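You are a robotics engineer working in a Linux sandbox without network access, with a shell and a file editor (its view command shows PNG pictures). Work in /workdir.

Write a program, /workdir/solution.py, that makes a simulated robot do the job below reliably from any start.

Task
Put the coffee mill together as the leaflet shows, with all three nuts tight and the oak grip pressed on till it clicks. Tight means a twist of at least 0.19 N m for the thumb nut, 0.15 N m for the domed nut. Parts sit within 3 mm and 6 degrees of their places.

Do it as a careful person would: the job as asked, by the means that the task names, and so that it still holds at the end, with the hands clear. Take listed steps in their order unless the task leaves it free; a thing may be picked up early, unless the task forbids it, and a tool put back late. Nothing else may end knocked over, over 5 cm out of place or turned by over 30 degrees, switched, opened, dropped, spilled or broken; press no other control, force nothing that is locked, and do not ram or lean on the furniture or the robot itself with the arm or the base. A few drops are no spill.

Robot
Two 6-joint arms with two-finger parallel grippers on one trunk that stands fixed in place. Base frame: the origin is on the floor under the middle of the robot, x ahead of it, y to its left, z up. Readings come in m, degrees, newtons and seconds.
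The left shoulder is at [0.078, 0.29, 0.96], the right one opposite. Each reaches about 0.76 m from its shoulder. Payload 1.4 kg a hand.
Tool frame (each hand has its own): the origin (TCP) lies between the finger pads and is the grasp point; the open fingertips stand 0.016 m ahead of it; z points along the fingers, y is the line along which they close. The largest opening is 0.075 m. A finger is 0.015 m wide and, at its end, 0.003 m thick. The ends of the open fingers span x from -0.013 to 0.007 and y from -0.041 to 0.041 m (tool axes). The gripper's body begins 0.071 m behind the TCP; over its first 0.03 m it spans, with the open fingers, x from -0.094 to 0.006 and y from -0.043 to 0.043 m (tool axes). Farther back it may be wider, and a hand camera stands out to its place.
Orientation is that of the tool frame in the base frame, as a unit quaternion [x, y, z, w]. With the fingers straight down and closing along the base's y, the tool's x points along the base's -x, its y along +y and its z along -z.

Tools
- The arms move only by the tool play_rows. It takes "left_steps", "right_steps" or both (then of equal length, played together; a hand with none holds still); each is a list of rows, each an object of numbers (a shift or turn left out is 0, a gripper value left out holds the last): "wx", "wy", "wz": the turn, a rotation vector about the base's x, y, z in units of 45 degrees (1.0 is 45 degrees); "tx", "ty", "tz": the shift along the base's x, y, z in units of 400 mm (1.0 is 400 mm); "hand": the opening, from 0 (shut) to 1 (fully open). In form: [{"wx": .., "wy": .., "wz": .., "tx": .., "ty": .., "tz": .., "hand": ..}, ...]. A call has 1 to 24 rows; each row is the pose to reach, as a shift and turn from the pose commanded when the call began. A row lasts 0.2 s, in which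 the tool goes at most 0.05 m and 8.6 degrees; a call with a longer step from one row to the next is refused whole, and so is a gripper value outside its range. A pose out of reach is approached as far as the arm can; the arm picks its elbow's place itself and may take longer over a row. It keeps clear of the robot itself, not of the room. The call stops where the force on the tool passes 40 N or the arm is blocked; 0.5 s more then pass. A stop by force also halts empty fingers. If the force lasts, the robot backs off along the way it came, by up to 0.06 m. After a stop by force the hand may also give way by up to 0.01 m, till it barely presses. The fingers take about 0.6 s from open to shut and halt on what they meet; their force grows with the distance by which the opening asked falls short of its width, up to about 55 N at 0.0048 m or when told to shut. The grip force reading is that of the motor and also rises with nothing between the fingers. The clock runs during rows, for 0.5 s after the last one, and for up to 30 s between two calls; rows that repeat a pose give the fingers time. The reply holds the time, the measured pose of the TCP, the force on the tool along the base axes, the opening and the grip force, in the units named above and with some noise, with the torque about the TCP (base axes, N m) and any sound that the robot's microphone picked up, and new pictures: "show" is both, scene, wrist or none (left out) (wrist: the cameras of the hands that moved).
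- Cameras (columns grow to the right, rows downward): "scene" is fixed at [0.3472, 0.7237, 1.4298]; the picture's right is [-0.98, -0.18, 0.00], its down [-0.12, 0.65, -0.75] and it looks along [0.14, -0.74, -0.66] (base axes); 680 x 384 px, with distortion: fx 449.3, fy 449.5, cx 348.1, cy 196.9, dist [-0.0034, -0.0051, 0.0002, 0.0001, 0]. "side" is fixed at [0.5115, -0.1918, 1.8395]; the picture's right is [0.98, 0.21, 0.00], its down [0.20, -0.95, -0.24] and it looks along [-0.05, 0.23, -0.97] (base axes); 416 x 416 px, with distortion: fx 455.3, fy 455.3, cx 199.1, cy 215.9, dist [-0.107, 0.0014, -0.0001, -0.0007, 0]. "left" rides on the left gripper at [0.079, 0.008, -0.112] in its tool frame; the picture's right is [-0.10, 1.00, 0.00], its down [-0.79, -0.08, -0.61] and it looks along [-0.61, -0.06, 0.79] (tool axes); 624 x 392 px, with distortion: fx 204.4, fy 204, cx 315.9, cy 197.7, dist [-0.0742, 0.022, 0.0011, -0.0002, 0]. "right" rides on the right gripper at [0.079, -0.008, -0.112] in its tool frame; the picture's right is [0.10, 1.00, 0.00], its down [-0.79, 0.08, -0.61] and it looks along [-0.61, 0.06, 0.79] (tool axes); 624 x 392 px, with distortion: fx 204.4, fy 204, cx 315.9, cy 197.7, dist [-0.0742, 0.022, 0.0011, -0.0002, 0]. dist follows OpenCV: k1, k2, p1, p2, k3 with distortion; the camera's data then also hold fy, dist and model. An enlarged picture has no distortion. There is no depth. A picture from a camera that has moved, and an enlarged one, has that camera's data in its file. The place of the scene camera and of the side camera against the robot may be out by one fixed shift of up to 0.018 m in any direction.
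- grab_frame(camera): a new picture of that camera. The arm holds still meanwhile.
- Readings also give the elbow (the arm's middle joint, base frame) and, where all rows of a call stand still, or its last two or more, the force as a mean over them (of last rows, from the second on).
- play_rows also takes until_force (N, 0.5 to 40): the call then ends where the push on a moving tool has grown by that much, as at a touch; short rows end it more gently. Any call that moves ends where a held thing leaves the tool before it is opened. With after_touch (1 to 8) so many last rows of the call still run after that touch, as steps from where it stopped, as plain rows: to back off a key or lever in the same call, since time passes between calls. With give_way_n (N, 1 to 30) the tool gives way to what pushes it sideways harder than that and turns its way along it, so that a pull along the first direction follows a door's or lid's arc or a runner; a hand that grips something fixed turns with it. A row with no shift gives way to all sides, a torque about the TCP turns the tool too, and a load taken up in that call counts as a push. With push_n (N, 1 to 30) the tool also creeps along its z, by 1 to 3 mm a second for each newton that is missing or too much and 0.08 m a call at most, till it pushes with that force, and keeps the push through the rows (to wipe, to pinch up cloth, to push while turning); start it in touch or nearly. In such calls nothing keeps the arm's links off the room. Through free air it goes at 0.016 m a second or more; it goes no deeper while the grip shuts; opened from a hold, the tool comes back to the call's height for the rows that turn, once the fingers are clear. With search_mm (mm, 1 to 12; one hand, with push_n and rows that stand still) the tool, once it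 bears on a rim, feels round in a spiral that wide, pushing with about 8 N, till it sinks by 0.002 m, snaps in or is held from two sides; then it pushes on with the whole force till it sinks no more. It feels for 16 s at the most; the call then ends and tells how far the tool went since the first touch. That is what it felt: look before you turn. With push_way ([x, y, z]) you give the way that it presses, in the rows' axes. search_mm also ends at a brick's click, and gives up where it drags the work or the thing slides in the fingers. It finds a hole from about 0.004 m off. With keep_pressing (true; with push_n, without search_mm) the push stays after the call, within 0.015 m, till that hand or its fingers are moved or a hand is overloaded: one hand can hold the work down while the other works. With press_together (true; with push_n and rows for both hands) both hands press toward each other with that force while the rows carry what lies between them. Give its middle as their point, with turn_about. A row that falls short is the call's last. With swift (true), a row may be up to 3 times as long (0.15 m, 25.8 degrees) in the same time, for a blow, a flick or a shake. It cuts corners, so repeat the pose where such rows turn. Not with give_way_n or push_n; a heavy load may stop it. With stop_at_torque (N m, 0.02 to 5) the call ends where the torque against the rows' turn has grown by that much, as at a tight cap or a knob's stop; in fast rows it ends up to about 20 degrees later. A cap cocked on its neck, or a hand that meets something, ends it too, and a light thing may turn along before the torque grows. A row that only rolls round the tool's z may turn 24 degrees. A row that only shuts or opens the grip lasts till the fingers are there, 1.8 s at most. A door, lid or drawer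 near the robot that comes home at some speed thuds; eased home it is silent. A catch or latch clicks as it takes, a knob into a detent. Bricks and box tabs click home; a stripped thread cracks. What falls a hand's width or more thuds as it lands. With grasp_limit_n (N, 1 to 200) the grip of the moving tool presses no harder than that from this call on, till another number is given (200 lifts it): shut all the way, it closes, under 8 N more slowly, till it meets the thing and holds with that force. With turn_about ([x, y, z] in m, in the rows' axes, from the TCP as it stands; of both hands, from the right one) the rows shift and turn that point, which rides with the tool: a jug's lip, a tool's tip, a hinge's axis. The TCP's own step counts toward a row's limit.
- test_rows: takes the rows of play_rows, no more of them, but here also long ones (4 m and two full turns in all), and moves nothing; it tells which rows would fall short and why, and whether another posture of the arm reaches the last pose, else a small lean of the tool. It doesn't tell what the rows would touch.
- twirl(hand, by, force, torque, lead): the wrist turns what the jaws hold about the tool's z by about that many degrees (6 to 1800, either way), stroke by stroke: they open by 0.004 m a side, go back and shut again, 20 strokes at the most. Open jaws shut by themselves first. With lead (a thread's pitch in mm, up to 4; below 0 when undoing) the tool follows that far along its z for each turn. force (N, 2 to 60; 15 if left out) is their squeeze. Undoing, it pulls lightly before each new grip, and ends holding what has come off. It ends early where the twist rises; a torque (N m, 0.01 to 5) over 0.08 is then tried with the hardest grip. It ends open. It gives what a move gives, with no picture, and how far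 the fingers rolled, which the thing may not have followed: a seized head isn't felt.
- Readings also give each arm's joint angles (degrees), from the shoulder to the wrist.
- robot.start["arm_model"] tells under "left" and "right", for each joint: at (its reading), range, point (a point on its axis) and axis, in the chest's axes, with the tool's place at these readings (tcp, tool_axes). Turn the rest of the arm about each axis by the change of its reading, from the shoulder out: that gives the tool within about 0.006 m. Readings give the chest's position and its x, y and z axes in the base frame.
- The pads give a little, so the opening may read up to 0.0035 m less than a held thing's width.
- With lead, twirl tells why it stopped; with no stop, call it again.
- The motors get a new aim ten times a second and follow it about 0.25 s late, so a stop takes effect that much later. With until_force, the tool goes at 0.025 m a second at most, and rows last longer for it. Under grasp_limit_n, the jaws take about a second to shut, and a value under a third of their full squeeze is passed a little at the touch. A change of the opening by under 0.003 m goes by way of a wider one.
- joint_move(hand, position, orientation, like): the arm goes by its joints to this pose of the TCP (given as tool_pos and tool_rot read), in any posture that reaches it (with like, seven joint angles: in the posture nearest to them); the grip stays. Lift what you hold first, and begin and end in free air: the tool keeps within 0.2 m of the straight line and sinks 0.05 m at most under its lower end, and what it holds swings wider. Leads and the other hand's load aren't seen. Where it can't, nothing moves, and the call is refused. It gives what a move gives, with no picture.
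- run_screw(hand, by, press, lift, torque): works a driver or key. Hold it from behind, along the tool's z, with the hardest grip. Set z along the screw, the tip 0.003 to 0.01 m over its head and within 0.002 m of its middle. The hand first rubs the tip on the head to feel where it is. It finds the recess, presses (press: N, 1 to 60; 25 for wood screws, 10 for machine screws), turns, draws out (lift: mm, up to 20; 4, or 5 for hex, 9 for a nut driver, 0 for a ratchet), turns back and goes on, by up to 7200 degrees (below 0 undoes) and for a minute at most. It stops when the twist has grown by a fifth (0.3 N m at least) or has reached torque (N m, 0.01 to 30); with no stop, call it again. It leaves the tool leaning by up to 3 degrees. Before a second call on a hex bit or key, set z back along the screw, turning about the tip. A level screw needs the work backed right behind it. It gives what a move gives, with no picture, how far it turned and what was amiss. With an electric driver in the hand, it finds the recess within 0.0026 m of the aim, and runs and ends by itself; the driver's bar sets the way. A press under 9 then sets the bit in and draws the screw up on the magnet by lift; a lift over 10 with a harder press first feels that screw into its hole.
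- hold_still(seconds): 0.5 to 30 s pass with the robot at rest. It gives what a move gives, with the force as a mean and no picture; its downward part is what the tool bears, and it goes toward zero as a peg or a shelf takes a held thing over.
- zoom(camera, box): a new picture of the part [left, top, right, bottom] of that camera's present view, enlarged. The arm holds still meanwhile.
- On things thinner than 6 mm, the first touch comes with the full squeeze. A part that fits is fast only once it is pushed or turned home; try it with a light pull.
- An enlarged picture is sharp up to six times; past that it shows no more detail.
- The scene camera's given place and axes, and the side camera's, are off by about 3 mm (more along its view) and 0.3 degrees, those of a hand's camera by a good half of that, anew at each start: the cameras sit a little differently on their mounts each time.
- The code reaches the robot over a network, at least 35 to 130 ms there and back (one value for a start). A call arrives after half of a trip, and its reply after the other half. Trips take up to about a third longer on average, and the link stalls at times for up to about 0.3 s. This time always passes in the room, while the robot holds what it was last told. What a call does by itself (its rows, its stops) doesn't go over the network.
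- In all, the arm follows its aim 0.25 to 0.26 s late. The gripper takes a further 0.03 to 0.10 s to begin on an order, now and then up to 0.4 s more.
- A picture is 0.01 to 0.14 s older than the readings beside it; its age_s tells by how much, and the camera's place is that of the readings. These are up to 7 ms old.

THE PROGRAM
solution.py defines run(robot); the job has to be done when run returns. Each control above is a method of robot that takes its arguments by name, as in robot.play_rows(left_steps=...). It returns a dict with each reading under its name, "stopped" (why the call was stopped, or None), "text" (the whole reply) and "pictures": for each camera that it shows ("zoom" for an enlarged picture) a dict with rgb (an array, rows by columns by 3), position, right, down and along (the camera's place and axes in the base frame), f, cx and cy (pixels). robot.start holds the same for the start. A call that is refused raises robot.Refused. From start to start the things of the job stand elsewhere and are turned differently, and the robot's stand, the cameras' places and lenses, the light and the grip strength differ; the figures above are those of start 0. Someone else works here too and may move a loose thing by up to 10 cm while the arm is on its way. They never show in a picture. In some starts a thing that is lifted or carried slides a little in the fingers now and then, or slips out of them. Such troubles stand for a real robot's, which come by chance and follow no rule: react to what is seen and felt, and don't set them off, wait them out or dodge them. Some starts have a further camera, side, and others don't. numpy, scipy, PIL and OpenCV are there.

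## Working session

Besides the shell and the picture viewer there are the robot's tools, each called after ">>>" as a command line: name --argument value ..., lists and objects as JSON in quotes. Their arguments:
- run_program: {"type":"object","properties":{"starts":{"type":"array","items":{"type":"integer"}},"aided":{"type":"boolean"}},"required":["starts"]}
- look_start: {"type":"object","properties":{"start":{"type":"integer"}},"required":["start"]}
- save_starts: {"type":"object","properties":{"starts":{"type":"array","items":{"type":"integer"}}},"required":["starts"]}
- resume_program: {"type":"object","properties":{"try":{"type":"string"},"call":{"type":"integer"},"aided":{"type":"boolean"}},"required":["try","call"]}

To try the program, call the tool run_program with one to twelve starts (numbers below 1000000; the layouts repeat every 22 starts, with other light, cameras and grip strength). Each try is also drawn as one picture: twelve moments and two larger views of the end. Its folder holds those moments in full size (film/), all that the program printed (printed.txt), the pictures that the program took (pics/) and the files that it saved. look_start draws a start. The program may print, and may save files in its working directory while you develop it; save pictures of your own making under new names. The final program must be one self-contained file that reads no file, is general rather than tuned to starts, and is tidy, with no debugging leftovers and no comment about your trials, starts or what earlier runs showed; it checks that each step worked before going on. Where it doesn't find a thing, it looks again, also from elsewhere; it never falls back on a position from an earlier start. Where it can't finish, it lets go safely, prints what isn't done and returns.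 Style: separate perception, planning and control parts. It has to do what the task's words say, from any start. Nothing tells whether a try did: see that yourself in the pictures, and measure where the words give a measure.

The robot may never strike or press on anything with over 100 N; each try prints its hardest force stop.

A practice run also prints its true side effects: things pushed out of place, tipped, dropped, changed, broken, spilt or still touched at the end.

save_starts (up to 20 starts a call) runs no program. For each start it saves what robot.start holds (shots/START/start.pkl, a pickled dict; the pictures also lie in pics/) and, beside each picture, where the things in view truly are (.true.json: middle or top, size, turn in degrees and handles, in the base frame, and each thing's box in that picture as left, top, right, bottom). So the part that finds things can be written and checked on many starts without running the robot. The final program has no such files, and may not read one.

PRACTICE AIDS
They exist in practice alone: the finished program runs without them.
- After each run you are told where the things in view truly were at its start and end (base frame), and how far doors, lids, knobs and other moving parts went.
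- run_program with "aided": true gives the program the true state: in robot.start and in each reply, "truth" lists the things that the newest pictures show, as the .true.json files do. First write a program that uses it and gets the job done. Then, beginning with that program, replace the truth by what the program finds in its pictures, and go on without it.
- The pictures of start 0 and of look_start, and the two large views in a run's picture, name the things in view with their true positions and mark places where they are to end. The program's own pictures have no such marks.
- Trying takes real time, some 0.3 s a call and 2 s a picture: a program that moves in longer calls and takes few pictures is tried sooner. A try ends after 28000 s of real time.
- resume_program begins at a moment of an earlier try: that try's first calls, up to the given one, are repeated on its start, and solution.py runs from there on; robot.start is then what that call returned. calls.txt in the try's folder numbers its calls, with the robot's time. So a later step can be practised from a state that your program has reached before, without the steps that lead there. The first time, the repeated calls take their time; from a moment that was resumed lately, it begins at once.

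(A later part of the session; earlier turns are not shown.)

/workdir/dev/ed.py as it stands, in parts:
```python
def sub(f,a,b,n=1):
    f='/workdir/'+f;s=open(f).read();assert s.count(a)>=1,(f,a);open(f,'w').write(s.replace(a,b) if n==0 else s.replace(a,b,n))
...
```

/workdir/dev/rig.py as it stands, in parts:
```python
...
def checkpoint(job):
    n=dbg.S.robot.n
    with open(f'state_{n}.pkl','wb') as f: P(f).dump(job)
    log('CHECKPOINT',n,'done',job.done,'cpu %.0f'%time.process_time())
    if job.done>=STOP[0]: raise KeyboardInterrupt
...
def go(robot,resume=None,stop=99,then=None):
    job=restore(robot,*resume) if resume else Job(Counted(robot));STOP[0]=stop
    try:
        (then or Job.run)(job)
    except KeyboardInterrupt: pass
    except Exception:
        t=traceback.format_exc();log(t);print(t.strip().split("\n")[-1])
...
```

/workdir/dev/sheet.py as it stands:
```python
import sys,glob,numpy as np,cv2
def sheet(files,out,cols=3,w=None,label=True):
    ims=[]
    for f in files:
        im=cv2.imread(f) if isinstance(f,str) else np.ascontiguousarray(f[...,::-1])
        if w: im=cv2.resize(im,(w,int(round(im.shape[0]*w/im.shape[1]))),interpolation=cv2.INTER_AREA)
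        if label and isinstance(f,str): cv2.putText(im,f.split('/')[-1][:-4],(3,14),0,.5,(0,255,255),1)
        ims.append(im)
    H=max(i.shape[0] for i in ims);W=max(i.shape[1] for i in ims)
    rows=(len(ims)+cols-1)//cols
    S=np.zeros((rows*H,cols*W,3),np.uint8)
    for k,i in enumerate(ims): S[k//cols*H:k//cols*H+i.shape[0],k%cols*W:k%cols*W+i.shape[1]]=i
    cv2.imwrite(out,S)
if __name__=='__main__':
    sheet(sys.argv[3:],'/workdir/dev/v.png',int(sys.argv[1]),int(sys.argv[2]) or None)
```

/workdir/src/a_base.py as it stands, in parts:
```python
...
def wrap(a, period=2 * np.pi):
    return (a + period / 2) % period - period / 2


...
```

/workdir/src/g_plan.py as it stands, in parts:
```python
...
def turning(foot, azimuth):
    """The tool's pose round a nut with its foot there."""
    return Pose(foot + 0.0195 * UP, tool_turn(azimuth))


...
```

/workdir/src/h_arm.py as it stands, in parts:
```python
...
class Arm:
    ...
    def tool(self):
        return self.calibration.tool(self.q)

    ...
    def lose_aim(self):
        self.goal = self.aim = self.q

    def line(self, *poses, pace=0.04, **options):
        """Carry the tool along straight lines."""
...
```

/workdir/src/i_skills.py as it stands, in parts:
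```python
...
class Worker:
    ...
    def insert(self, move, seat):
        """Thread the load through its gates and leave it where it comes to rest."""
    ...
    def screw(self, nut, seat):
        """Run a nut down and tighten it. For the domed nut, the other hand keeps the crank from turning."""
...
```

```bash
cd /workdir; cat src/h_arm.py src/j_job.py dev/rig.py dev/dbg.py dev/dry.py dev/r1.py dev/ed.py
```

```text
from g_plan import *


# ======================================================================================
# Control: one arm
# ======================================================================================

def paces(step, pace):
    """How many rows a shift and turn take."""
    return int(max(norm(step[:3]), norm(step[3:]) / (170 * DEG)) / pace) + 1


class Arm:
    """Moves an arm and takes its pictures.

    The joints trail their aims by their friction, so each aim leads its goal in the way of travel."""

    FRICTION = np.array([0.23, 0.65, 0.35, 0.15, 0.22, 0.22]) * DEG
    WIDEST = 0.075
    SHORT = "out of reach"

    def __init__(self, robot, side):
        self.robot, self.side = robot, side
        self.calibration = Calibration(side, robot.start)
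        self.model = self.calibration.arm
        self.lens = robot.start["pictures"][side]
        self.load = self.hold = None
        self.read(robot.start)
        self.goal = self.aim = self.q

    def read(self, reply):
        self.reply = reply
        self.q = self.model.joints(reply)
        self.opening = reply[self.side + "_opening"]
        self.force = np.array(reply[self.side + "_force"])
        self.twist = reply[self.side + "_ft_torque"][2]
        if self.load:
            self.load.pose = self.tool @ self.hold

    @property
    def tool(self):
        return self.calibration.tool(self.q)

    @property
    def wanted(self):
        return self.calibration.tool(self.goal)

    def station(self, degrees):
        """Joint angles that are given for the right arm, mirrored for the left."""
        return np.array(degrees) * DEG * [self.model.sign, 1, 1, 1, self.model.sign, self.model.sign]

    def between(self, a, b, pace):
        """Joint angles from a to b, in steps no longer than the pace."""
        n = max(paces(self.model.jacobian(q) @ (b - a), pace) for q in (a, (a + b) / 2, b))
        return [a + (b - a) * k / n for k in range(1, n + 1)]

    def play(self, path, opening=None, pace=0.045, rest=1, touching=False, **options):
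        """Run through a list of joint goals. Returns why the robot stopped early, or None."""
        moving = np.ptp([self.goal, *path], axis=0) > 0.04 * DEG
        longest = 0.144 if options.get("swift") else 0.048
        aims, lead = [self.aim], np.zeros(6)
        for goal in path or [self.goal]:
            lead = np.sign(goal - self.goal) * self.FRICTION * moving
            if len(aims) == 1 and pace < 0.02:
                aims += self.between(self.aim, self.goal + lead, longest)
            for q in self.between(self.goal, goal, pace):
                aims += self.between(aims[-1], q + lead, longest)
            self.goal = goal
        aims = aims[1:] + aims[-1:] * rest
        for first in range(0, len(aims), 24):
            origin, rows = self.model.forward(self.aim), []
            for self.aim in aims[first:first + 24]:
                step = origin.step_to(self.model.forward(self.aim)) / np.repeat([0.4, 45 * DEG], 3)
                rows.append(dict(zip(("tx", "ty", "tz", "wx", "wy", "wz"), step.tolist())))
                if opening is not None:
                    rows[-1]["hand"] = float(np.clip(opening / self.WIDEST, 0, 1))
            self.read(self.robot.play_rows(**{self.side + "_steps": rows}, **options))
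            stop = self.reply["stopped"] or (self.SHORT if self.SHORT in self.reply["text"] else None)
            if stop:
                self.lose_aim()
                return stop
        if not touching:
            miss = self.q - self.goal
            self.aim = self.aim + np.where(np.abs(miss) > self.FRICTION, miss, 0.5 * miss * moving)
            self.goal = self.q
        return None

    def lose_aim(self):
        self.goal = self.aim = self.q

    def line(self, *poses, pace=0.04, **options):
        """Carry the tool along straight lines."""
        path, here = [], self.wanted
        for pose in poses:
            step = here.step_to(pose)
            n = paces(step, pace)
            path += [self.calibration.joints(here.nudged(step * k / n)) for k in range(1, n + 1)]
            here = pose
        if any(q is None for q in path):
            raise Trouble("the arm does not reach")
        return self.play(path, pace=1.1 * pace, **options)

    def settle(self, pose, within, pace):
        """Go to a pose in free air, and once or twice more if the tool comes to rest off it."""
        for _ in range(3):
            self.line(pose, pace=pace)
            if norm(self.tool.p - pose.p) < within:
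                return

    def wrist_step(self, point, shift, turn):
        """The change of the wrist's joints that shifts a point sideways and turns it about the upright."""
        J = (carry(point - self.tool.p) @ self.model.jacobian(self.q))[[0, 1, 5], 3:] * [[1], [1], [0.05]]
        return np.r_[0, 0, 0, np.linalg.solve(J.T @ J + 5e-5 * np.eye(3), J.T @ [*shift[:2], 0.05 * turn])]

    def nudge(self, point, shift, turn=0.0, **options):
        """Make a small move with the wrist, whose friction is least."""
        return self.play([self.goal + self.wrist_step(point, shift, turn)], **options)

    def grip(self, opening, force=200, touching=True):
        return self.play([], opening, touching=touching, grasp_limit_n=force)

    def view(self, picture):
        return View.of(picture, self.calibration.camera(self.q), gripper(self.tool, self.opening))

    def look(self, points=None, most=6.0):
        """A picture, enlarged to the points if there are any."""
        if points is None:
            reply = self.robot.grab_frame(camera=self.side)
            return self.view(reply["pictures"][self.side])
        size = np.array(self.lens["rgb"].shape[1::-1])
        c = self.calibration.camera(self.q).local(points)
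        c = np.clip(c[:, :2] / np.maximum(c[:, 2:], 0.02), -1.6, 1.6)
        square = (c ** 2).sum(1, keepdims=True)
        k1, k2 = self.lens["dist"][:2]
        pixels = np.clip(c * (1 + k1 * square + k2 * square ** 2) * self.lens["f"] + [self.lens["cx"], self.lens["cy"]], 0, size)
        box = size * np.clip((np.ptp(pixels, axis=0) / size).max(), 1 / most, 1)
        corner = np.clip((pixels.min(0) + pixels.max(0) - box) / 2, 0, size - box)
        reply = self.robot.zoom(camera=self.side, box=[int(x) for x in (*corner, *(corner + box))])
        return self.view(reply["pictures"]["zoom"])
from i_skills import *


class Job:
    STATIONS = ((-10, 4, 88, 80, 0, 0), (-15, 30, 62, 82, -8, 60), (5, 38, 52, 82, 10, 95), (15, 28, 56, 76, 0, 0),
                (28, 34, 60, 84, 0, -90), (45, 22, 72, 54, 5, 10), (50, 32, 62, 84, -5, 0), (62, 28, 62, 82, 12, -65),
                (52, 4, 88, 82, -10, -30), (25, 0, 97, 70, 15, 40))
    HALVES = ([32, 50, 312, 226], [312, 50, 592, 226])

    def __init__(self, robot):
        self.arms = [Arm(robot, side) for side in SIDES]
        self.reserved = np.zeros(FLOOR.shape, np.uint8)
        self.done = 0

    def survey(self):
        shots = []
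        for arm in self.arms:
            arm.play([arm.station(PARK)], Arm.WIDEST)
        for arm in self.arms:
            for station in self.STATIONS:
                arm.play([arm.station(station)])
                views = [arm.look()] + [arm.view(arm.robot.zoom(camera=arm.side, box=half)["pictures"]["zoom"]) for half in self.HALVES]
                shots.append((arm.calibration, arm.q, views))
            arm.play([arm.station(PARK)])
        adjustment = Adjustment(shots)
        things = true_things(shots)
        adjustment.level([thing for thing in things if thing.pose.tilt < 0.1 and thing.pose.p[2] < 0.742 and thing.kind is not RACK], [])
        self.scene = Scene(things, table_top(adjustment.views, things), strange_heights(adjustment.places[adjustment.sure], things))
        self.worker = Worker(self.arms, self.scene)

    def make_room(self):
        worker, planner = self.worker, self.worker.planner
        plan = planner.work_place()
        log('work place', plan.cost, plan.arm and plan.arm.side, plan.end.p, plan.end.yaw / DEG, 'from', self.scene.box.pose.p, self.scene.box.pose.yaw / DEG)
        self.reserved = planner.swept(plan.end)
        for thing in sorted(planner.in_the_way(self.reserved), key=lambda thing: -thing.pose.p[2]):
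            relief = planner.relief(thing)
            seat = next(seat for seat in SEATS if seat.kind is thing.kind)
            seatings = planner.seatings(seat, Relief(self.scene, [Body(BOX.shape, plan.end)]), plan.end)
            move = planner.staging(thing, seatings, seatings[0].arm, self.reserved, relief)
            log('CLEAR', thing.kind.name, move.cost, move.arm.side, move.end.p)
            worker.take(move)
            worker.leave(move)
        if plan.arm:
            worker.drag(planner.dragging(plan.end))

    def fit(self, seat):
        worker = self.worker
        while True:
            move, seats = worker.planner.next_move(seat, self.reserved)
            log('MOVE', seat.kind.name, seats, move.cost, move.arm.side, move.start.p, 'lean', np.arccos(-(move.end @ move.grasp.tool).R[2, 2]) / DEG)
            worker.take(move)
            if seats:
                break
            worker.leave(move)
        if seat.kind is DRAWER:
            worker.slide_drawer(move)
            worker.push_drawer(move.thing)
        else:
            worker.insert(move, seat)
        self.scene.mill.append(move.thing)
        if seat.twist:
            checkpoint(self)
            worker.screw(move.thing, seat)

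    def run(self):
        steps = [self.survey, self.make_room] + [lambda seat=seat: self.fit(seat) for seat in SEATS]
        for step in steps[self.done:]:
            step()
            self.done += 1
            checkpoint(self)
"""runs the job with debug hooks, checkpoints and (optionally) truth for the first detection"""
import sys;sys.path[:0]=['/workdir/dev','/workdir/src']
import dbg,builtins,os,pickle,time,traceback
from j_job import *
import truth
from load import true_bodies
class Counted:
    def __init__(s,robot,n=0): s.r=robot;s.n=n;s.start=robot.start;s.Refused=robot.Refused;dbg.S.robot=s
    def __getattr__(s,k):
        f=getattr(s.r,k)
        def call(**kw):
            s.n+=1;r=f(**kw)
            if k=='play_rows':
                with open('plays.pkl','ab') as o: pickle.dump((s.n,kw,{a:b for a,b in r.items() if a!='pictures'}),o)
            return r
        return call
REG={k:v for k,v in globals().items() if isinstance(v,(Shape,Kind))};REG.update({f'F{k}':v for k,v in FINGERS.items()});REG.update({'shape '+k.name:k.shape for k in KINDS})
REG.update({f'seat{i}':s for i,s in enumerate(SEATS)})
REG['chest']=CHEST.shape;Shape.limbs=()
IDS={id(v):k for k,v in REG.items()}
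class P(pickle.Pickler):
    def persistent_id(s,o):
        return 'robot' if isinstance(o,Counted) else IDS.get(id(o))
def checkpoint(job):
    n=dbg.S.robot.n
    with open(f'state_{n}.pkl','wb') as f: P(f).dump(job)
    log('CHECKPOINT',n,'done',job.done,'cpu %.0f'%time.process_time())
    if job.done>=STOP[0]: raise KeyboardInterrupt
STOP=[99]
builtins.checkpoint=checkpoint
def unpickle(path,robot=None):
    class U(pickle.Unpickler):
        def persistent_load(s,k): return robot if k=='robot' else REG[k]
    return U(open(path,'rb')).load()
def restore(robot,folder,n): return unpickle(f'/workdir/runs/{folder}/state_{n}.pkl',Counted(robot,n))
def keep_survey(shots):
    raw=[(c.arm.side,q,[(v.rgb,v.f,v.centre) for v in vs]) for c,q,vs in shots]
    pickle.dump(dict(start=dbg.S.robot.start,raw=raw),open('survey.pkl','wb'))
def true_things(shots):
    keep_survey(shots)
    B=true_bodies(truth.things(int(os.getcwd().split('start')[-1])))
    s=[b for b in B if b.kind is SPINDLE][0]
    return B+[Thing(RACK,upright([*s.pose.p[:2],TABLE],s.pose.yaw))]
builtins.true_things=true_things;builtins.keep_survey=keep_survey
def go(robot,resume=None,stop=99,then=None):
    job=restore(robot,*resume) if resume else Job(Counted(robot));STOP[0]=stop
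    try:
        (then or Job.run)(job)
    except KeyboardInterrupt: pass
    except Exception:
        t=traceback.format_exc();log(t);print(t.strip().split("\n")[-1])
def replay(run,n):
    """(view, fit) of a traced look"""
    import glob
    d=glob.glob(f'/workdir/runs/{run}*')[0];out=[]
    for f in sorted(glob.glob(f'{d}/t/{n:04d}_*.pkl'),key=os.path.getmtime):
        png,f_,c,pose,riders,fit=unpickle(f);rgb=cv2.imdecode(png,1)
        out.append((View(rgb,f_,c,pose,riders),fit))
    return out
"""debug hooks, injected as builtins (their call lines are stripped from the final program)"""
import os;os.environ['OPENBLAS_NUM_THREADS']='1'
import builtins,pickle,time,sys,numpy as np,cv2
np.set_printoptions(precision=2,suppress=True,linewidth=170)
class S: robot=None;file=None;n=0;pics=True
def log(*a):
    t=' '.join('%.2f'%x if isinstance(x,(float,np.floating)) else str(x) for x in a)
    if S.robot is None: print(t);return
    if S.file is None: S.file=open('log.txt','w')
    S.file.write(f'{S.robot.n} {t}\n');S.file.flush()
def trace(view,fit,text):
    from draw import draw
    from a_base import MM,DEG
    d=fit.guess.step_to(fit.pose)/np.repeat([MM,DEG],3)
    log(f'  see {text} q{fit.quality:.2f} n{fit.shown:.0f} d',np.round(d,1))
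    if S.robot is not None and S.pics:
        os.makedirs('t',exist_ok=True);S.n+=1
        import rig
        with open(f't/{S.robot.n:04d}_{S.n%10}.pkl','wb') as f: rig.P(f).dump((cv2.imencode('.png',view.rgb)[1],view.f,view.centre,view.pose,view.riders,fit))
        cv2.imwrite(f't/{S.robot.n:04d}_{S.n%10}.jpg',draw(view,[fit.bodies],1,others=fit.others,text=f'{S.robot.n} {text} {fit.quality:.2f}')[...,::-1])
def status(arm,text=''):
    from a_base import MM,DEG
    r=arm.reply;x=[l for l in r['text'].split('\n') if 'sound' in l.lower() or 'heard' in l.lower()]
    log(f'  {text}: t{r["t"]:.0f} short',np.round(arm.tool.step_to(arm.wanted)/np.repeat([MM,DEG],3),1),'F',np.round(arm.force),'open %.1f'%(arm.opening/MM),r['stopped'] or '',x or '')
builtins.log=log;builtins.trace=trace;builtins.status=status;builtins.checkpoint=lambda *a:None
"""planner dry run with an ideal robot"""
from rig import *
import j_job,i_skills
class Fake:
    Refused=RuntimeError
    def __init__(s,start):
        s.start=start;s.K={k:Kinematics(k,start) for k in SIDES};s.q={k:s.K[k].joints(start) for k in SIDES};s.t=0;s.open={k:.075 for k in SIDES};s.width=0
    def play_rows(s,**kw):
        side='left' if 'left_steps' in kw else 'right';K=s.K[side];o=K.forward(s.q[side]);rows=kw[side+'_steps']
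        r=rows[-1];P_=o.nudged(np.array([r[k] for k in('tx','ty','tz','wx','wy','wz')])*np.repeat([.4,45*DEG],3))
        s.q[side]=K.inverse(P_);s.t+=.2*len(rows)+.6
        if 'hand' in r: s.open[side]=max(r['hand']*.075,s.width-.001 if 'grasp_limit_n' in kw else 0)
        return {'t':s.t,'stopped':None,'text':'',side+'_opening':s.open[side],side+'_force':[0,0,0],side+'_ft_torque':[0,0,.3],'q':s.q[side]}
Arm.FRICTION=np.zeros(6)+1e-6
_j=Kinematics.joints;Kinematics.joints=lambda s,r:r['q'] if 'q' in r else _j(s,r)
def sight(s,arm,bodies,cov,margin,view=None):
    f=Fit(bodies,cov);f.quality=.8;return f
Worker.sight=sight;Worker.sight_twice=lambda s,arm,thing,cov:(s.planner.lookout(s.idle(arm),arm)[0],sight(s,arm,[thing],cov,0))[1];Arm.look=lambda s,*a,**k:None
Worker.watch_nut=lambda s,arm,nut:setattr(nut,'pose',nut.pose.moved(-3*MM*UP))
_c=Worker.close_on
def close_on(s,move):
    move.arm.robot.width=move.grasp.width;return _c(s,move)
Worker.close_on=close_on
builtins.status=lambda *a:None;builtins.checkpoint=lambda j:None
builtins.log=lambda *a:dbg.log(*a) if not str(a[0]).startswith(' ') else None
def setup(n):
    job=Job(Fake(truth.start(n)));B=true_bodies(truth.things(n));s=[b for b in B if b.kind is SPINDLE][0];B+=[Thing(RACK,upright([*s.pose.p[:2],TABLE],s.pose.yaw))]
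    f=f'/workdir/maps/{n}.pkl'
    if os.path.exists(f): top,strange=pickle.load(open(f,'rb'))
    else:
        top=np.zeros(FLOOR.shape,np.uint8);FLOOR.paint(top,np.concatenate([b.pose(b.shape.corners) for b in B]),1);top=cv2.dilate(top,disc(10))>0;strange=strange_heights(np.zeros((0,3)),B)
    job.scene=Scene(B,top,strange);job.worker=Worker(job.arms,job.scene);job.done=1
    return job
if __name__=='__main__':
    for n in map(int,sys.argv[1:]):
        print('== layout',n);job=setup(n);t=time.process_time()
        try: job.run()
        except Exception: print(traceback.format_exc()[-700:])
        print('cpu %.0f sim %.0f'%(time.process_time()-t,job.arms[0].robot.t))
from dry import *
job=unpickle('/workdir/runs/026_start20/state_492.pkl');F=Fake(truth.start(20))
for a in job.arms: a.robot=F;F.q[a.side]=a.aim
for nut,seat in zip(job.scene.mill[-2:],SEATS[7:9]): job.worker.screw(nut,seat)
job.run()
def sub(f,a,b,n=1):
    f='/workdir/'+f;s=open(f).read();assert s.count(a)>=1,(f,a);open(f,'w').write(s.replace(a,b) if n==0 else s.replace(a,b,n))
def cut(f,a,b,new):
    f='/workdir/'+f;s=open(f).read();i=s.index(a);j=s.index(b,i+1) if b else len(s);open(f,'w').write(s[:i]+new+s[j:])
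```

```bash
cd /workdir; cat src/i_skills.py
```

```text
from h_arm import *


# ======================================================================================
# Control: skills
# ======================================================================================

class Lost(Trouble):
    """A thing is not where it was thought to be."""

    def __init__(self, thing):
        super().__init__(f"the {thing.kind.name} is not where it was")
        self.thing = thing


def surround(bodies, margin):
    corners = np.concatenate([body.pose(body.shape.corners[::3]) for body in bodies])
    return np.concatenate([corners + way for way in margin * np.r_[np.eye(3), -np.eye(3)]])


class Worker:
    """What the arms can do with the things of a scene. One arm works while the other is parked."""

    SURE = 0.4
    PECKS = np.array([(0, 0), (0, 0), (1, 0), (-0.5, 0.9), (-0.5, -0.9), (0, 0)]) * MM

    def __init__(self, arms, scene):
        self.arms, self.scene, self.planner = arms, scene, Planner(scene, arms)

    # ---- Looking ----

    def idle(self, arm):
        return self.arms[1 - self.arms.index(arm)]

    def sight(self, arm, bodies, cov, margin, view=None):
        view = view or arm.look(surround(bodies, margin))
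        fit = Fit(bodies, cov, [CHEST, *self.scene.without(*bodies)]).locate(view)
        trace(view, fit, bodies[0].kind.name)
        return fit

    def side_view(self, arm, thing):
        """A picture of a thing at the mill from the idle arm, put in place by the mill; or None."""
        other, box = self.idle(arm), self.scene.box
        goal = self.planner.lookout(other, arm)
        if np.abs(other.q - goal).max() > 8 * DEG:
            self.travel(other, goal, Arm.WIDEST)
        lid = box.pose([(x, y, LID * MM) for x in (-0.07, 0.07) for y in (-0.07, 0.07)])
        view = other.look(np.r_[surround([thing], 0.012), lid])
        view.riders += gripper(arm.tool, arm.opening)
        fit = self.sight(other, [part for part in self.scene.mill if part is not thing], spread(4, 0.3), 0, view)
        view.move_to(box.pose @ fit.pose.inv() @ view.pose)
        return view if fit.quality > self.SURE else None

    def sight_twice(self, arm, thing, cov):
        """Fit a thing at the mill to the pictures of both arms: one alone tells its depth poorly."""
        near = arm.look(surround([thing], 0.008))
        fit = self.sight(arm, [thing], cov, 0, near)
        side = self.side_view(arm, thing)
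        if side is None or fit.quality < self.SURE:
            return fit
        ray = unit(fit.pose(thing.shape.centre) - near.pose.p)
        doubt = spread(0.5, 1.5) + block_diag(np.outer(ray, ray) * (3 * MM) ** 2, np.zeros((3, 3)))
        both = Fit([Body(thing.shape, fit.pose)], doubt, fit.others).slide(side).refine([near, side], 3, 3)
        trace(side, both, 'both')
        return both if both.quality > self.SURE else fit

    def watch(self, arm, thing, slack):
        """Look at a thing at rest, which lies within about the slack (mm) of its supposed place."""
        if thing is self.scene.box:
            return self.watch_mill(arm, slack)
        fit = self.sight(arm, [thing], spread([slack, slack, slack / 2], [0.4, 0.4, slack]), 3 * slack * MM)
        if fit.quality < self.SURE:
            raise Lost(thing)
        thing.pose = fit.pose

    def watch_mill(self, arm, slack):
        view = arm.look(surround(self.scene.mill, slack * MM))
        fit = self.sight(arm, self.scene.mill, spread(slack, [0.4, 0.4, slack / 2]), 0, view)
        if fit.quality < self.SURE:
            raise Lost(self.scene.box)
        self.scene.move_mill(fit.pose)
        return view

    def watch_load(self, arm, at_mill=False):
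        """See how the load sits in the fingers."""
        thing = arm.load
        cov = spread([1.5, 1, 1.5], [1.5, 3, 1.5], arm.tool.R, thing.pose.p - arm.tool.p)
        fit = self.sight_twice(arm, thing, cov) if at_mill else self.sight(arm, [thing], cov, 0.008)
        if fit.quality < self.SURE:
            raise Lost(thing)
        thing.pose, arm.hold = fit.pose, arm.tool.inv() @ fit.pose

    # ---- Travelling ----

    def travel(self, arm, goal, opening=None):
        load = arm.load and arm.hold(arm.load.shape.skin)
        for _ in range(3):
            path = route(arm, goal, max(opening or 0, arm.opening), self.planner.relief(arm.load), load)
            stop = arm.play(path, opening)
            status(arm, 'travel')
            if stop != Arm.SHORT:
                break
        if stop:
            raise Trouble(f"the {arm.side} arm was stopped: {stop}")

    def park(self, arm):
        goal = arm.station(PARK)
        if norm(arm.tool.p - arm.calibration.tool(goal).p) > 0.03:
            self.travel(arm, goal)

    def reach(self, arm, tool, opening=None):
        goal = arm.calibration.joints(tool)
        if goal is None:
            raise Trouble(f"the {arm.side} arm does not reach")
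        for other in self.arms:
            if other is not arm:
                self.park(other)
        self.travel(arm, goal, opening)

    # ---- Taking and leaving ----

    def close_on(self, move):
        """Put the fingers round a thing and shut them."""
        arm, thing, grasp = move.arm, move.thing, move.grasp
        thing.pose = move.start
        back = standoff(thing, thing.pose @ grasp.tool)
        self.reach(arm, (thing.pose @ grasp.tool).moved(back), grasp.width + SPARE)
        self.watch(arm, thing, 4)
        if norm(move.start.step_to(thing.pose) * [1, 1, 1, 0, 0, 0.05]) > 0.01:
            raise Trouble(f"the {thing.kind.name} has moved")
        tool = thing.pose @ grasp.tool
        arm.line(tool.moved(back), tool.moved(unit(back) * max(norm(back) - 0.016, 0.012)), pace=0.015)
        self.watch(arm, thing, 1.5)
        arm.settle(thing.pose @ grasp.tool, 1.7 * MM, 0.008)
        log('  off', (arm.tool.inv() @ thing.pose @ grasp.tool).p / MM)
        hold = arm.tool.inv() @ thing.pose
        arm.grip(0, thing.kind.squeeze)
        status(arm, 'grip')
        if abs(arm.opening + 1.5 * MM - grasp.width) > 4 * MM:
            self.let_go(arm, thing, grasp.width + SPARE)
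            raise Lost(thing)
        return hold

    def take(self, move):
        arm, thing = move.arm, move.thing
        hold = self.close_on(move)
        arm.load, arm.hold = thing, hold
        arm.line(*[arm.wanted.moved(shift) for shift in self.planner.lift_off(thing)], pace=0.01)
        status(arm, 'lift')
        self.watch_load(arm)

    def let_go(self, arm, thing, opening, back=None):
        arm.load = None
        arm.grip(opening)
        arm.lose_aim()
        arm.line(arm.tool.moved(standoff(thing, arm.tool) if back is None else back), pace=0.015)

    def leave(self, move):
        """Stand the load on the table."""
        arm, thing = move.arm, move.thing
        self.reach(arm, move.end.moved(0.025 * UP) @ arm.hold.inv())
        self.watch_load(arm)
        arm.line(move.end.moved(0.006 * UP) @ arm.hold.inv(), pace=0.01)
        arm.line(move.end.moved(-0.002 * UP) @ arm.hold.inv(), pace=0.003, touching=True)
        status(arm, 'down')
        thing.pose = upright([*thing.pose.p[:2], TABLE], thing.pose.yaw)
        self.let_go(arm, thing, move.grasp.width + SPARE)
        self.watch(arm, thing, 2)

    def drag(self, move):
        """Slide the box over the table."""
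        arm, box = move.arm, move.thing
        hold = self.close_on(move)
        arm.load, arm.hold = box, hold
        start, step = box.pose, box.pose.step_to(move.end)
        arm.line(*[start.nudged(step * share).moved(0.002 * UP) @ hold.inv() for share in np.linspace(0.1, 1, 10)], pace=0.012, touching=True)
        arm.line(arm.wanted.nudged(box.pose.step_to(move.end) * [1, 1, 0, 0, 0, 1]), pace=0.006, touching=True)
        status(arm, 'dragged')
        self.let_go(arm, box, move.grasp.width + SPARE)
        self.watch_mill(arm, 3)
        log('  box off goal', box.pose.step_to(move.end) / np.repeat([MM, DEG], 3))

    # ---- Fitting ----

    def align(self, arm, place, within, point=(0, 0, 0)):
        """Bring the load to a pose in the box's frame, minding most a point of it."""
        thing, box, mark = arm.load, self.scene.box, Pose(point)
        for _ in range(8):
            miss = (thing.pose @ mark).step_to(box.pose @ place @ mark)
            log('  miss', miss / np.repeat([MM, DEG], 3))
            if norm(miss[3:]) > 1.6 * DEG or norm(miss[:3]) > 4 * MM:
                arm.line(box.pose @ place @ arm.hold.inv(), pace=0.005)
            elif norm(miss[:2]) > within:
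                arm.nudge(thing.pose(point), miss[:3], miss[5])
            else:
                return

    def sink(self, arm, depth, pace):
        arm.line(arm.wanted.moved(-self.scene.box.pose.R[:, 2] * depth), pace=pace, touching=True)

    def height(self, thing):
        return self.scene.box.pose.local(thing.pose.p)[2]

    def thread(self, arm, place, gate, seat):
        """Pass the load's foot through an opening; where it meets the rim, look again and try beside."""
        thing, box = arm.load, self.scene.box
        for attempt, offset in enumerate(self.PECKS):
            above = Pose([*place.p[:2] + offset, gate + 0.003], place.R)
            arm.line(box.pose @ above @ arm.hold.inv(), pace=0.006)
            self.watch_mill(arm, 1)
            if attempt:
                self.watch_load(arm, at_mill=True)
            self.align(arm, above, seat.play)
            self.sink(arm, self.height(thing) - max(gate - 0.008, seat.rest - 0.003), 0.002)
            short = self.height(thing) - gate
            status(arm, f'gate {short / MM:.1f} at {(box.pose.local(thing.pose.p) - place.p)[:2] / MM}')
            if short < -min(4 * MM, 0.55 * (gate - seat.rest)):
                return
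            arm.line(arm.tool.moved(0.004 * UP), pace=0.004)
        raise Trouble(f"the {thing.kind.name} does not go in")

    def insert(self, move, seat):
        """Thread the load through its gates and leave it where it comes to rest."""
        arm, thing, box = move.arm, move.thing, self.scene.box
        place = box.pose.inv() @ move.end
        over = Pose([*place.p[:2], seat.over + 0.014], place.R)
        self.reach(arm, box.pose @ over @ arm.hold.inv())
        self.watch_mill(arm, 3)
        self.watch_load(arm, at_mill=True)
        arm.line(box.pose @ over.moved(-0.006 * UP) @ arm.hold.inv(), pace=0.004)
        if seat.over > seat.gates[0]:
            self.align(arm, over.moved(-0.006 * UP), 1.5 * MM)
        for gate in seat.gates:
            self.thread(arm, place, gate, seat)
        self.sink(arm, box.pose.local((arm.wanted @ arm.hold).p)[2] - seat.rest + 0.003, 0.005)
        status(arm, f'home {(self.height(thing) - seat.rest) / MM:.1f}')
        self.let_go(arm, thing, move.grasp.width + 8 * MM)
        thing.pose = box.pose @ Pose([*place.p[:2], seat.rest], place.R)
        miss = self.inspect(arm, thing, place)
        if norm(miss[:2]) > 3 * MM or not -4 * MM < miss[2] < seat.rest - place.p[2] + 4 * MM:
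            raise Trouble(f"the {thing.kind.name} is not in its place")

    def inspect(self, arm, thing, place):
        """Measure how far a part lies from its place in the box's frame."""
        box, before = self.scene.box, self.scene.box.pose.inv() @ thing.pose
        self.watch_mill(arm, 2)
        thing.pose = box.pose @ before
        if thing.kind is DRAWER:
            thing.pose = self.sight(arm, [thing], spread([0.5, 6, 0.5], 0.5, box.pose.R), 0.008).pose
        else:
            thing.pose = self.sight_twice(arm, thing, spread([0.7, 0.7, 2], [1, 1, 3], box.pose.R)).pose
        miss = place.step_to(box.pose.inv() @ thing.pose)
        log('  SEATED', thing.kind.name, miss / np.repeat([MM, DEG], 3))
        return miss

    def slide_drawer(self, move):
        """Set the drawer's rear end on the ledge of the box and slide it most of the way in."""
        arm, drawer, box = move.arm, move.thing, self.scene.box
        out = Pose(Planner.DRAWER_OUT.p + 1.4 * MM * UP, rot_x(-0.7 * DEG))
        self.reach(arm, box.pose @ out.moved([0, -0.004, 0.03]) @ arm.hold.inv())
        self.watch_load(arm)
        self.watch_mill(arm, 3)
        for _ in range(3):
            arm.line(box.pose @ out.moved(0.004 * UP) @ arm.hold.inv(), pace=0.007)
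            self.watch_mill(arm, 1)
            self.align(arm, out.moved(0.004 * UP), 1.2 * MM, (0, 0.116, 0))
            self.sink(arm, box.pose.local(drawer.pose([0, 0.116, 0]))[2] - (LEDGE - 2) * MM, 0.003)
            status(arm, f'ledge {box.pose.local(drawer.pose([0, 0.116, 0])) / MM}')
            arm.line(arm.wanted.moved(0.016 * box.pose.R[:, 1]), pace=0.004, touching=True)
            status(arm, f'entered {box.pose.local(drawer.pose([0, 0.116, 0])) / MM}')
            if box.pose.local(drawer.pose.p)[1] > out.p[1] + 0.008:
                break
            self.watch_load(arm)
        else:
            raise Trouble("the drawer does not enter the box")
        arm.line(box.pose @ Planner.DRAWER_IN @ arm.hold.inv(), pace=0.008, touching=True)
        status(arm, f'in {box.pose.local(drawer.pose.p) / MM}')
        self.let_go(arm, drawer, move.grasp.width + 8 * MM, -0.05 * arm.tool.R[:, 2])
        self.inspect(arm, drawer, Planner.DRAWER_IN)

    def push_drawer(self, drawer):
        box = self.scene.box
        move = self.planner.pushing(box.pose, self.planner.relief(drawer))
        arm = move.arm

        def at(out, up=0.0):
            return box.pose @ SEATS[0].pose.moved([0, -out, up]) @ move.grasp.tool

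        out = SEATS[0].pose.p[1] - box.pose.local(drawer.pose.p)[1] + 0.008
        self.reach(arm, at(out, 0.05), 0)
        self.watch_mill(arm, 3)
        arm.line(at(out), pace=0.012)
        arm.line(at(-0.014), pace=0.005, touching=True)
        status(arm, 'pushed')
        drawer.pose = box.pose @ SEATS[0].pose
        arm.line(at(0.015), at(0.02, 0.05), pace=0.015)
        return self.inspect(arm, drawer, SEATS[0].pose)

    # ---- Screwing ----

    def wind(self, arm, nut, azimuths):
        """Turn a nut through the azimuths with a light grip. Returns whether it met a twist."""
        foot = nut.pose.p
        arm.line(turning(foot, azimuths[0]), pace=0.01)
        arm.grip(0, 15)
        way = [turning(foot - 0.6 * MM * UP * k / len(azimuths), azimuth) for k, azimuth in enumerate(azimuths)]
        stop = arm.line(*way[1:], pace=0.08, swift=True, touching=True, stop_at_torque=0.12)
        status(arm, f'wound {self.height(nut) / MM:.1f} twist {arm.twist}')
        return bool(stop) or arm.twist > 0.15

    def wind_back(self, arm, nut, azimuths):
        """Open the fingers and turn them back to the first azimuth."""
        arm.grip(0.036)
        now = wrap(arm.tool.yaw + np.pi - azimuths.mean()) + azimuths.mean()
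        arm.lose_aim()
        arm.line(*[turning(nut.pose.p, a) for a in azimuths[::-1] if a >= min(now, azimuths[0])], pace=0.13, swift=True)

    def tighten(self, arm, nut, azimuths, twist):
        """Turn on in small steps with the hardest grip. Returns whether the twist was reached."""
        arm.line(turning(nut.pose.p, azimuths[0]), pace=0.01)
        arm.grip(0)
        turned, strained, firm = 0.0, 0.0, 0
        while turned < azimuths[0] - azimuths[-1] and strained < 25 * DEG and firm < 2:
            step = (1 if arm.twist > 0.12 else 3) * DEG
            turned, strained = turned + step, strained + step * (arm.twist > 0.2)
            arm.line(turning(nut.pose.p, azimuths[0] - turned), touching=True, rest=3)
            log('  twist', arm.twist, 'lag', arm.tool.step_to(arm.wanted)[5] / DEG, 'turned', turned / DEG)
            firm = firm + 1 if arm.twist > twist else 0
            if turned > 40 * DEG and arm.twist < 0.1:
                return False
        return firm > 1 or strained >= 25 * DEG

    def watch_nut(self, arm, nut):
        """See the mill, and how far down its thread the nut has got."""
        view = self.watch_mill(arm, 1.5)
        nut.pose = self.sight(arm, [nut], spread([0.1, 0.1, 1], 0.1, self.scene.box.pose.R), 0, view).pose

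    def screw(self, nut, seat):
        """Run a nut down and tighten it. For the domed nut, the other hand keeps the crank from turning."""
        arm, azimuths = self.planner.stroke(nut.pose, self.planner.relief(nut))
        if len(azimuths) < 7:
            raise Trouble(f"no arm can turn the {nut.kind.name}")
        azimuths = np.array(azimuths)
        log('SCREW', arm.side, azimuths[[0, -1]] / DEG)
        self.reach(arm, turning(nut.pose.p + 0.035 * UP, azimuths[0]), 0.036)
        self.watch_mill(arm, 3)
        if nut.kind is DOME:
            self.brace(self.idle(arm), arm, azimuths)
        for _ in range(40):
            stiff = self.wind(arm, nut, azimuths)
            self.wind_back(arm, nut, azimuths)
            self.watch_nut(arm, nut)
            if stiff and self.height(nut) < seat.pose.p[2] + 2.5 * MM:
                tight = self.tighten(arm, nut, azimuths, seat.twist)
                self.wind_back(arm, nut, azimuths)
                self.watch_nut(arm, nut)
                if tight:
                    break
        else:
            raise Trouble(f"the {nut.kind.name} does not get tight")
        log('  TIGHT', self.height(nut) / MM)
        arm.line(arm.tool.moved(0.035 * UP), pace=0.015)

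    def brace(self, arm, turner, azimuths):
        move = self.planner.bracing(arm, turner, azimuths)
        if not move.arm:
            raise Trouble("no hand can hold the crank")
        log('BRACE', move.cost, move.end.p, move.end.R[:, 2])
        self.travel(arm, arm.calibration.joints(move.end.moved(-0.06 * move.end.R[:, 2])), 0)
        arm.settle(move.end, 2 * MM, 0.012)
        status(arm, 'braced')
```

```bash
cd /workdir; cat > solution.py <<'E'
import sys; sys.path[:0]=['/workdir/dev','/workdir/src']
from rig import *
def then(job):
    for a in job.arms: a.twist=0
    job.worker.screw(job.scene.mill[-2],SEATS[7]); checkpoint(job)
def run(robot): go(robot,('026_start20',492),then=then)
E
cat dev/lg.sh; cat dev/ts.py; ls runs | tail -3; tail -3 runs/026_start20/calls.txt
```

```text
#!/bin/bash
# lg.sh run from [to]
awk -v a=$2 -v b=${3:-99999} '$1+0>=a && $1+0<=b' /workdir/runs/$1*/log.txt | grep -v "travel\|lift\|^ \|^$${4:+\|$4}" | sed 's/  */ /g; s/\[ /[/g; s/ \]/]/g; s/\. / /g; s/\.\]/]/g; s/-0 /0 /g' | cut -c1-130
"""sheet of trace pictures: ts.py run first last [cols width]"""
import sys,glob;sys.path.insert(0,'/workdir/dev')
from sheet import sheet
d=glob.glob(f'/workdir/runs/{sys.argv[1]}*')[0];fs=sorted(glob.glob(d+'/t/*.jpg'));num=lambda f:int(f.split('/')[-1][:4])
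sel=sys.argv[2]
if ',' in sel: keep=set(map(int,sel.split(',')));fs=[f for f in fs if num(f) in keep]
else: a,b=map(int,sel.split('-'));fs=[f for f in fs if a<=num(f)<=b]
sheet(fs,'/workdir/dev/v.png',int(sys.argv[3]) if len(sys.argv)>3 else 3,int(sys.argv[4]) if len(sys.argv)>4 else 480,False)
025_start20
026_start20
027_start20
490 555.7 s zoom
491 555.9 s zoom
492 556.0 s zoom
```

>>> resume_program --try "026_start20" --call 492

```text
start 20: the program ran to its end; ended at 577 s after 10 calls; force stops 0; side effects: mill nut1 is still touched; mill spindle is still touched; picture: runs/028_start20/film.png
truly, at the start (base frame, m): mill box middle [0.423, 0.115, 0.816], turned 133.0 degrees; grounds drawer middle [0.219, 0.134, 0.763], turned -50.0 degrees; ring burr middle [0.291, 0.419, 0.75], turned -33.0 degrees; burr spindle middle [0.65, 0.047, 0.82], turned -60.0 degrees; copper hopper middle [0.398, 0.303, 0.76], turned 36.0 degrees; iron bridge middle [0.589, -0.122, 0.748], turned 6.0 degrees; coil spring middle [0.473, -0.04, 0.748], turned 107.0 degrees; grind wheel middle [0.436, -0.14, 0.746], turned -122.0 degrees; nylon collar middle [0.579, 0.134, 0.745], turned -78.0 degrees; iron crank middle [0.529, 0.002, 0.757], turned -72.0 degrees; long brass spacer middle [0.416, -0.066, 0.761], turned -115.0 degrees; long brass spacer middle [0.478, -0.165, 0.761], turned -149.0 degrees; domed nut middle [0.5, -0.214, 0.751], turned 127.0 degrees; oak grip middle [0.499, 0.245, 0.758], turned 123.0 degrees; thumb nut middle [0.287, 0.056, 0.746], turned 80.0 degrees; thumb nut middle [0.342, -0.07, 0.746], turned -106.0 degrees
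truly, at the end (base frame, m): mill box middle [0.27, 0.1, 0.816], turned 168.0 degrees; grounds drawer middle [0.274, 0.119, 0.777], turned 168.0 degrees; ring burr middle [0.27, 0.099, 0.828], turned -12.0 degrees; burr spindle middle [0.27, 0.099, 0.874], turned -96.0 degrees; copper hopper middle [0.271, 0.099, 0.848], turned 6.0 degrees; iron bridge middle [0.27, 0.099, 0.878], turned -12.0 degrees; coil spring middle [0.473, -0.04, 0.748], turned 107.0 degrees; grind wheel middle [0.436, -0.14, 0.746], turned -122.0 degrees; nylon collar middle [0.579, 0.134, 0.745], turned -78.0 degrees; iron crank middle [0.529, 0.002, 0.757], turned -72.0 degrees; long brass spacer middle [0.322, 0.087, 0.849], turned -116.0 degrees; long brass spacer middle [0.217, 0.11, 0.849], turned -88.0 degrees; domed nut middle [0.5, -0.214, 0.751], turned 127.0 degrees; oak grip middle [0.499, 0.245, 0.758], turned 123.0 degrees; thumb nut middle [0.217, 0.11, 0.894], turned 93.0 degrees; thumb nut middle [0.322, 0.087, 0.893], turned 57.0 degrees
i_skills.Lost: the box is not where it was
```

```bash
cd /workdir; cat runs/028*/log.txt | cut -c1-200; ls runs/028*/t; python dev/ts.py 028 490-510 3 520
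```

```text
492 SCREW left [  62.29 -117.71]
493   travel: t560 short [0. 0. 0. 0. 0. 0.] F [ 0.  0. -1.] open 75.0  
495   travel: t567 short [0. 0. 0. 0. 0. 0.] F [-0.  0.  0.] open 36.0  
496   see box q0.75 n813 d [-1.6 -3.2 -0.3 -0.7 -0.   0.1]
499   wound 145.8 twist 0.05: t575 short [0.1 1.4 1.2 0.4 0.  0.2] F [ 1.  1. -0.] open 24.0  
502   see box q0.30 n628 d [-0.6  4.9 -0.2 -0.4  0.  -0.4]
502 Traceback (most recent call last):
  File "/workdir/dev/rig.py", line 48, in go
    (then or Job.run)(job)
    ~~~~~~~~~~~~~~~~~^^^^^
  File "solution.py", line 5, in then
    job.worker.screw(job.scene.mill[-2],SEATS[7]); checkpoint(job)
    ~~~~~~~~~~~~~~~~^^^^^^^^^^^^^^^^^^^^^^^^^^^^^
  File "/workdir/src/i_skills.py", line 352, in screw
    self.watch_nut(arm, nut)
    ~~~~~~~~~~~~~~^^^^^^^^^^
  File "/workdir/src/i_skills.py", line 335, in watch_nut
    view = self.watch_mill(arm, 1.5)
  File "/workdir/src/i_skills.py", line 80, in watch_mill
    raise Lost(self.scene.box)
i_skills.Lost: the box is not where it was

0496_1.jpg
0496_1.pkl
0502_2.jpg
0502_2.pkl
```

View /workdir/dev/v.png

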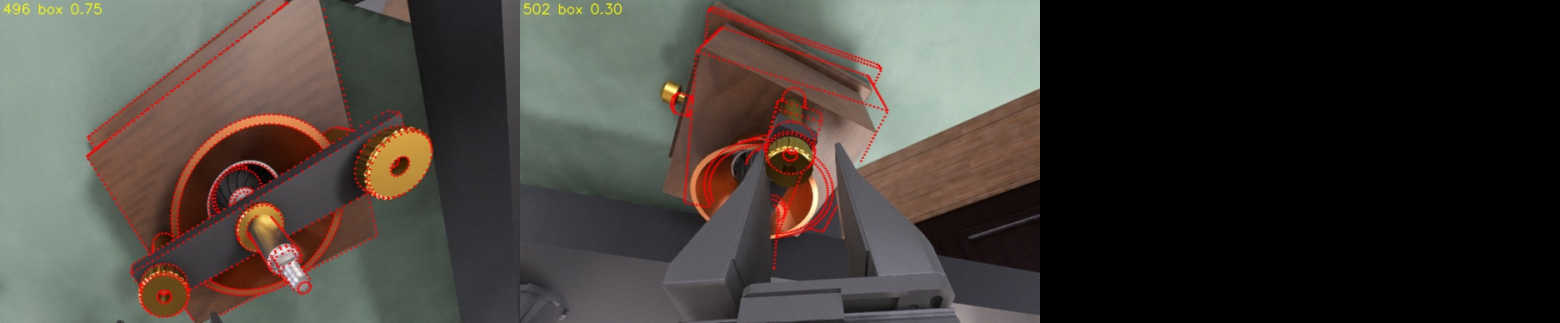

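```bash
cd /workdir; python - <<'E'
import sys;sys.path.insert(0,'dev')
from ed import *
sub('src/i_skills.py','''        now = wrap(arm.tool.yaw + np.pi - azimuths.mean()) + azimuths.mean()
        arm.lose_aim()
        arm.line(*[turning(nut.pose.p, a) for a in azimuths[::-1] if a >= min(now, azimuths[0])], pace=0.13, swift=True)''',
'''        now = wrap(np.arctan2(*-arm.tool.R[1::-1, 0]) - azimuths.mean()) + azimuths.mean()
        arm.lose_aim()
        arm.line(*[turning(nut.pose.p, a) for a in np.linspace(now, azimuths[0], 10)], pace=0.13, swift=True)''')
E
```

```text
(no output)
```

>>> resume_program --try "026_start20" --call 492

```text
start 20: the program ran to its end; ended at 726 s after 99 calls; force stops 0; side effects: none; picture: runs/029_start20/film.png
truly, at the start (base frame, m): mill box middle [0.423, 0.115, 0.816], turned 133.0 degrees; grounds drawer middle [0.219, 0.134, 0.763], turned -50.0 degrees; ring burr middle [0.291, 0.419, 0.75], turned -33.0 degrees; burr spindle middle [0.65, 0.047, 0.82], turned -60.0 degrees; copper hopper middle [0.398, 0.303, 0.76], turned 36.0 degrees; iron bridge middle [0.589, -0.122, 0.748], turned 6.0 degrees; coil spring middle [0.473, -0.04, 0.748], turned 107.0 degrees; grind wheel middle [0.436, -0.14, 0.746], turned -122.0 degrees; nylon collar middle [0.579, 0.134, 0.745], turned -78.0 degrees; iron crank middle [0.529, 0.002, 0.757], turned -72.0 degrees; long brass spacer middle [0.416, -0.066, 0.761], turned -115.0 degrees; long brass spacer middle [0.478, -0.165, 0.761], turned -149.0 degrees; domed nut middle [0.5, -0.214, 0.751], turned 127.0 degrees; oak grip middle [0.499, 0.245, 0.758], turned 123.0 degrees; thumb nut middle [0.287, 0.056, 0.746], turned 80.0 degrees; thumb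 nut middle [0.342, -0.07, 0.746], turned -106.0 degrees
truly, at the end (base frame, m): mill box middle [0.281, 0.086, 0.816], turned 178.0 degrees; grounds drawer middle [0.281, 0.105, 0.777], turned 178.0 degrees; ring burr middle [0.28, 0.085, 0.828], turned -3.0 degrees; burr spindle middle [0.281, 0.084, 0.874], turned -92.0 degrees; copper hopper middle [0.28, 0.085, 0.848], turned 13.0 degrees; iron bridge middle [0.281, 0.084, 0.878], turned -3.0 degrees; coil spring middle [0.473, -0.04, 0.748], turned 107.0 degrees; grind wheel middle [0.436, -0.14, 0.746], turned -122.0 degrees; nylon collar middle [0.579, 0.134, 0.745], turned -78.0 degrees; iron crank middle [0.529, 0.002, 0.757], turned -72.0 degrees; long brass spacer middle [0.334, 0.082, 0.849], turned -106.0 degrees; long brass spacer middle [0.226, 0.087, 0.849], turned -78.0 degrees; domed nut middle [0.5, -0.214, 0.751], turned 127.0 degrees; oak grip middle [0.499, 0.245, 0.758], turned 123.0 degrees; thumb nut middle [0.226, 0.087, 0.894], turned 103.0 degrees; thumb nut middle [0.334, 0.082, 0.888], turned -132.0 degrees
```

```bash
cd /workdir; dev/lg.sh 029 492 999 'see box'; ls runs/029*; cat runs/029*/printed.txt | tail
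```

```text
492 SCREW left [62.29 -117.71]
496 see box q0.75 n811 d [-1.8 -2.8 -0.3 -0.6 0 -0]
499 wound 145.8 twist 0.07: t574 short [-0.3 1.9 1.2 0.1 -0.2 -0.1] F [1 0 0] open 24.0 
502 see box q0.74 n784 d [1.1 -0.2 0.1 0 0 0.2]
502 see thumb nut q0.82 n72 d [0.1 0 -0.4 0 0 -0]
505 wound 145.5 twist 0.05: t585 short [0.5 0.7 -0.3 0.2 0.4 -0.4] F [0 0 -1] open 23.8 
508 see box q0.73 n791 d [-0.2 -0.1 -0.3 0 0 -0.1]
508 see thumb nut q0.82 n77 d [0 0 -0.4 0 0 0]
511 wound 145.0 twist 0.02: t595 short [0.3 0.9 -0.3 -0.1 0 -0.1] F [1 -1 0] open 23.8 
514 see box q0.73 n791 d [0.3 0.5 0 0 0 0]
514 see thumb nut q0.84 n77 d [0 0 -0.5 0 0 0]
517 wound 144.6 twist 0.04: t606 short [0.3 1.3 0.1 0.2 -0.6 -0.2] F [0 0 0] open 24.0 
520 see box q0.72 n790 d [-0.3 -0.6 0.2 -0.1 0 -0]
520 see thumb nut q0.83 n76 d [0 0 -0.6 0 0 0]
523 wound 144.0 twist 0.02: t616 short [0.7 2.2 0.6 0.4 -0.1 -0.2] F [1 -1 1] open 23.8 
526 see box q0.73 n789 d [0.4 0.2 -0.1 0 0 0.1]
526 see thumb nut q0.82 n76 d [0 0 -0.5 0 0 0]
529 wound 143.4 twist 0.01: t627 short [0.5 1.5 0.6 -0.1 -0.7 0.2] F [1 0 1] open 23.8 
532 see box q0.74 n789 d [-0.5 -0.2 0.2 0 0 -0]
532 see thumb nut q0.86 n76 d [0 0 -0.5 0 0 0]
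535 wound 142.9 twist 0.0: t638 short [0.4 1.1 2.3 -0.4 0.1 -0.2] F [1 -1 0] open 23.8 
538 see box q0.73 n793 d [0.8 0.6 -0.2 0 -0.1 -0]
538 see thumb nut q0.85 n76 d [0 0 -0.4 0 0 0]
541 wound 142.5 twist 0.03: t648 short [0.6 1.3 0.5 0.1 -0.3 0.1] F [1 -1 2] open 23.6 
544 see box q0.72 n791 d [-0.6 -0.2 0.1 0 0.1 -0]
544 see thumb nut q0.82 n76 d [0 0 -0.5 0 0 0]
547 wound 142.0 twist 0.01: t659 short [0.2 0.9 -1 -0.4 0 -0.3] F [0 0 0] open 23.6 
550 see box q0.73 n795 d [0.2 0.1 -0.1 0 0 0.1]
550 see thumb nut q0.83 n77 d [0 0 -0.5 0 0 0]
553 wound 141.5 twist 0.02: t669 short [0.4 1.2 0 0 0.2 -0.2] F [1 0 0] open 23.4 
556 see box q0.73 n796 d [0 -0.3 0.2 0 0 -0.1]
556 see thumb nut q0.82 n77 d [0 0 -0.5 0 0 0]
559 wound 141.0 twist 0.01: t680 short [0.3 0.9 -0.1 0.1 -0.5 -0.4] F [1 -1 2] open 23.4 
562 see box q0.73 n794 d [-0.2 0.2 0 0 0 0]
562 see thumb nut q0.82 n76 d [0 0 -0.6 0 0 0]
565 wound 140.4 twist -0.03: t691 short [0 0 0 0 0 0] F [-1 1 -3] open 23.6 stopped in row 19 (left hand): the torque grew by the 
568 see box q0.73 n801 d [0.4 0.1 -0.2 0 0 -0]
568 see thumb nut q0.83 n77 d [0 0 -0.4 0 0 -0]
571 twist 0.11 lag -0.80 turned 3.00
572 twist 0.13 lag -0.83 turned 6.00
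573 twist 0.14 lag -0.83 turned 7.00
574 twist 0.17 lag -0.71 turned 8.00
575 twist 0.16 lag -0.72 turned 9.00
576 twist 0.16 lag -1.24 turned 10.00
577 twist 0.19 lag -0.93 turned 11.00
578 twist 0.20 lag -0.95 turned 12.00
579 twist 0.18 lag -0.87 turned 13.00
580 twist 0.22 lag -1.52 turned 14.00
581 twist 0.20 lag -1.36 turned 15.00
582 twist 0.20 lag -0.98 turned 16.00
583 twist 0.22 lag -1.13 turned 17.00
584 twist 0.24 lag -1.79 turned 18.00
585 twist 0.26 lag -1.79 turned 19.00
586 twist 0.34 lag -2.26 turned 20.00
587 twist 0.31 lag -2.52 turned 21.00
590 see box q0.73 n797 d [-0.8 -1.2 0.2 -0.1 0 -0.4]
590 see thumb nut q0.83 n77 d [0 0 -0.2 0 0 0]
590 TIGHT 139.84
591 CHECKPOINT 591 done 11 cpu 5
calls.txt
film
film.png
log.txt
pics
plays.pkl
printed.txt
solution.py
state_591.pkl
t
```

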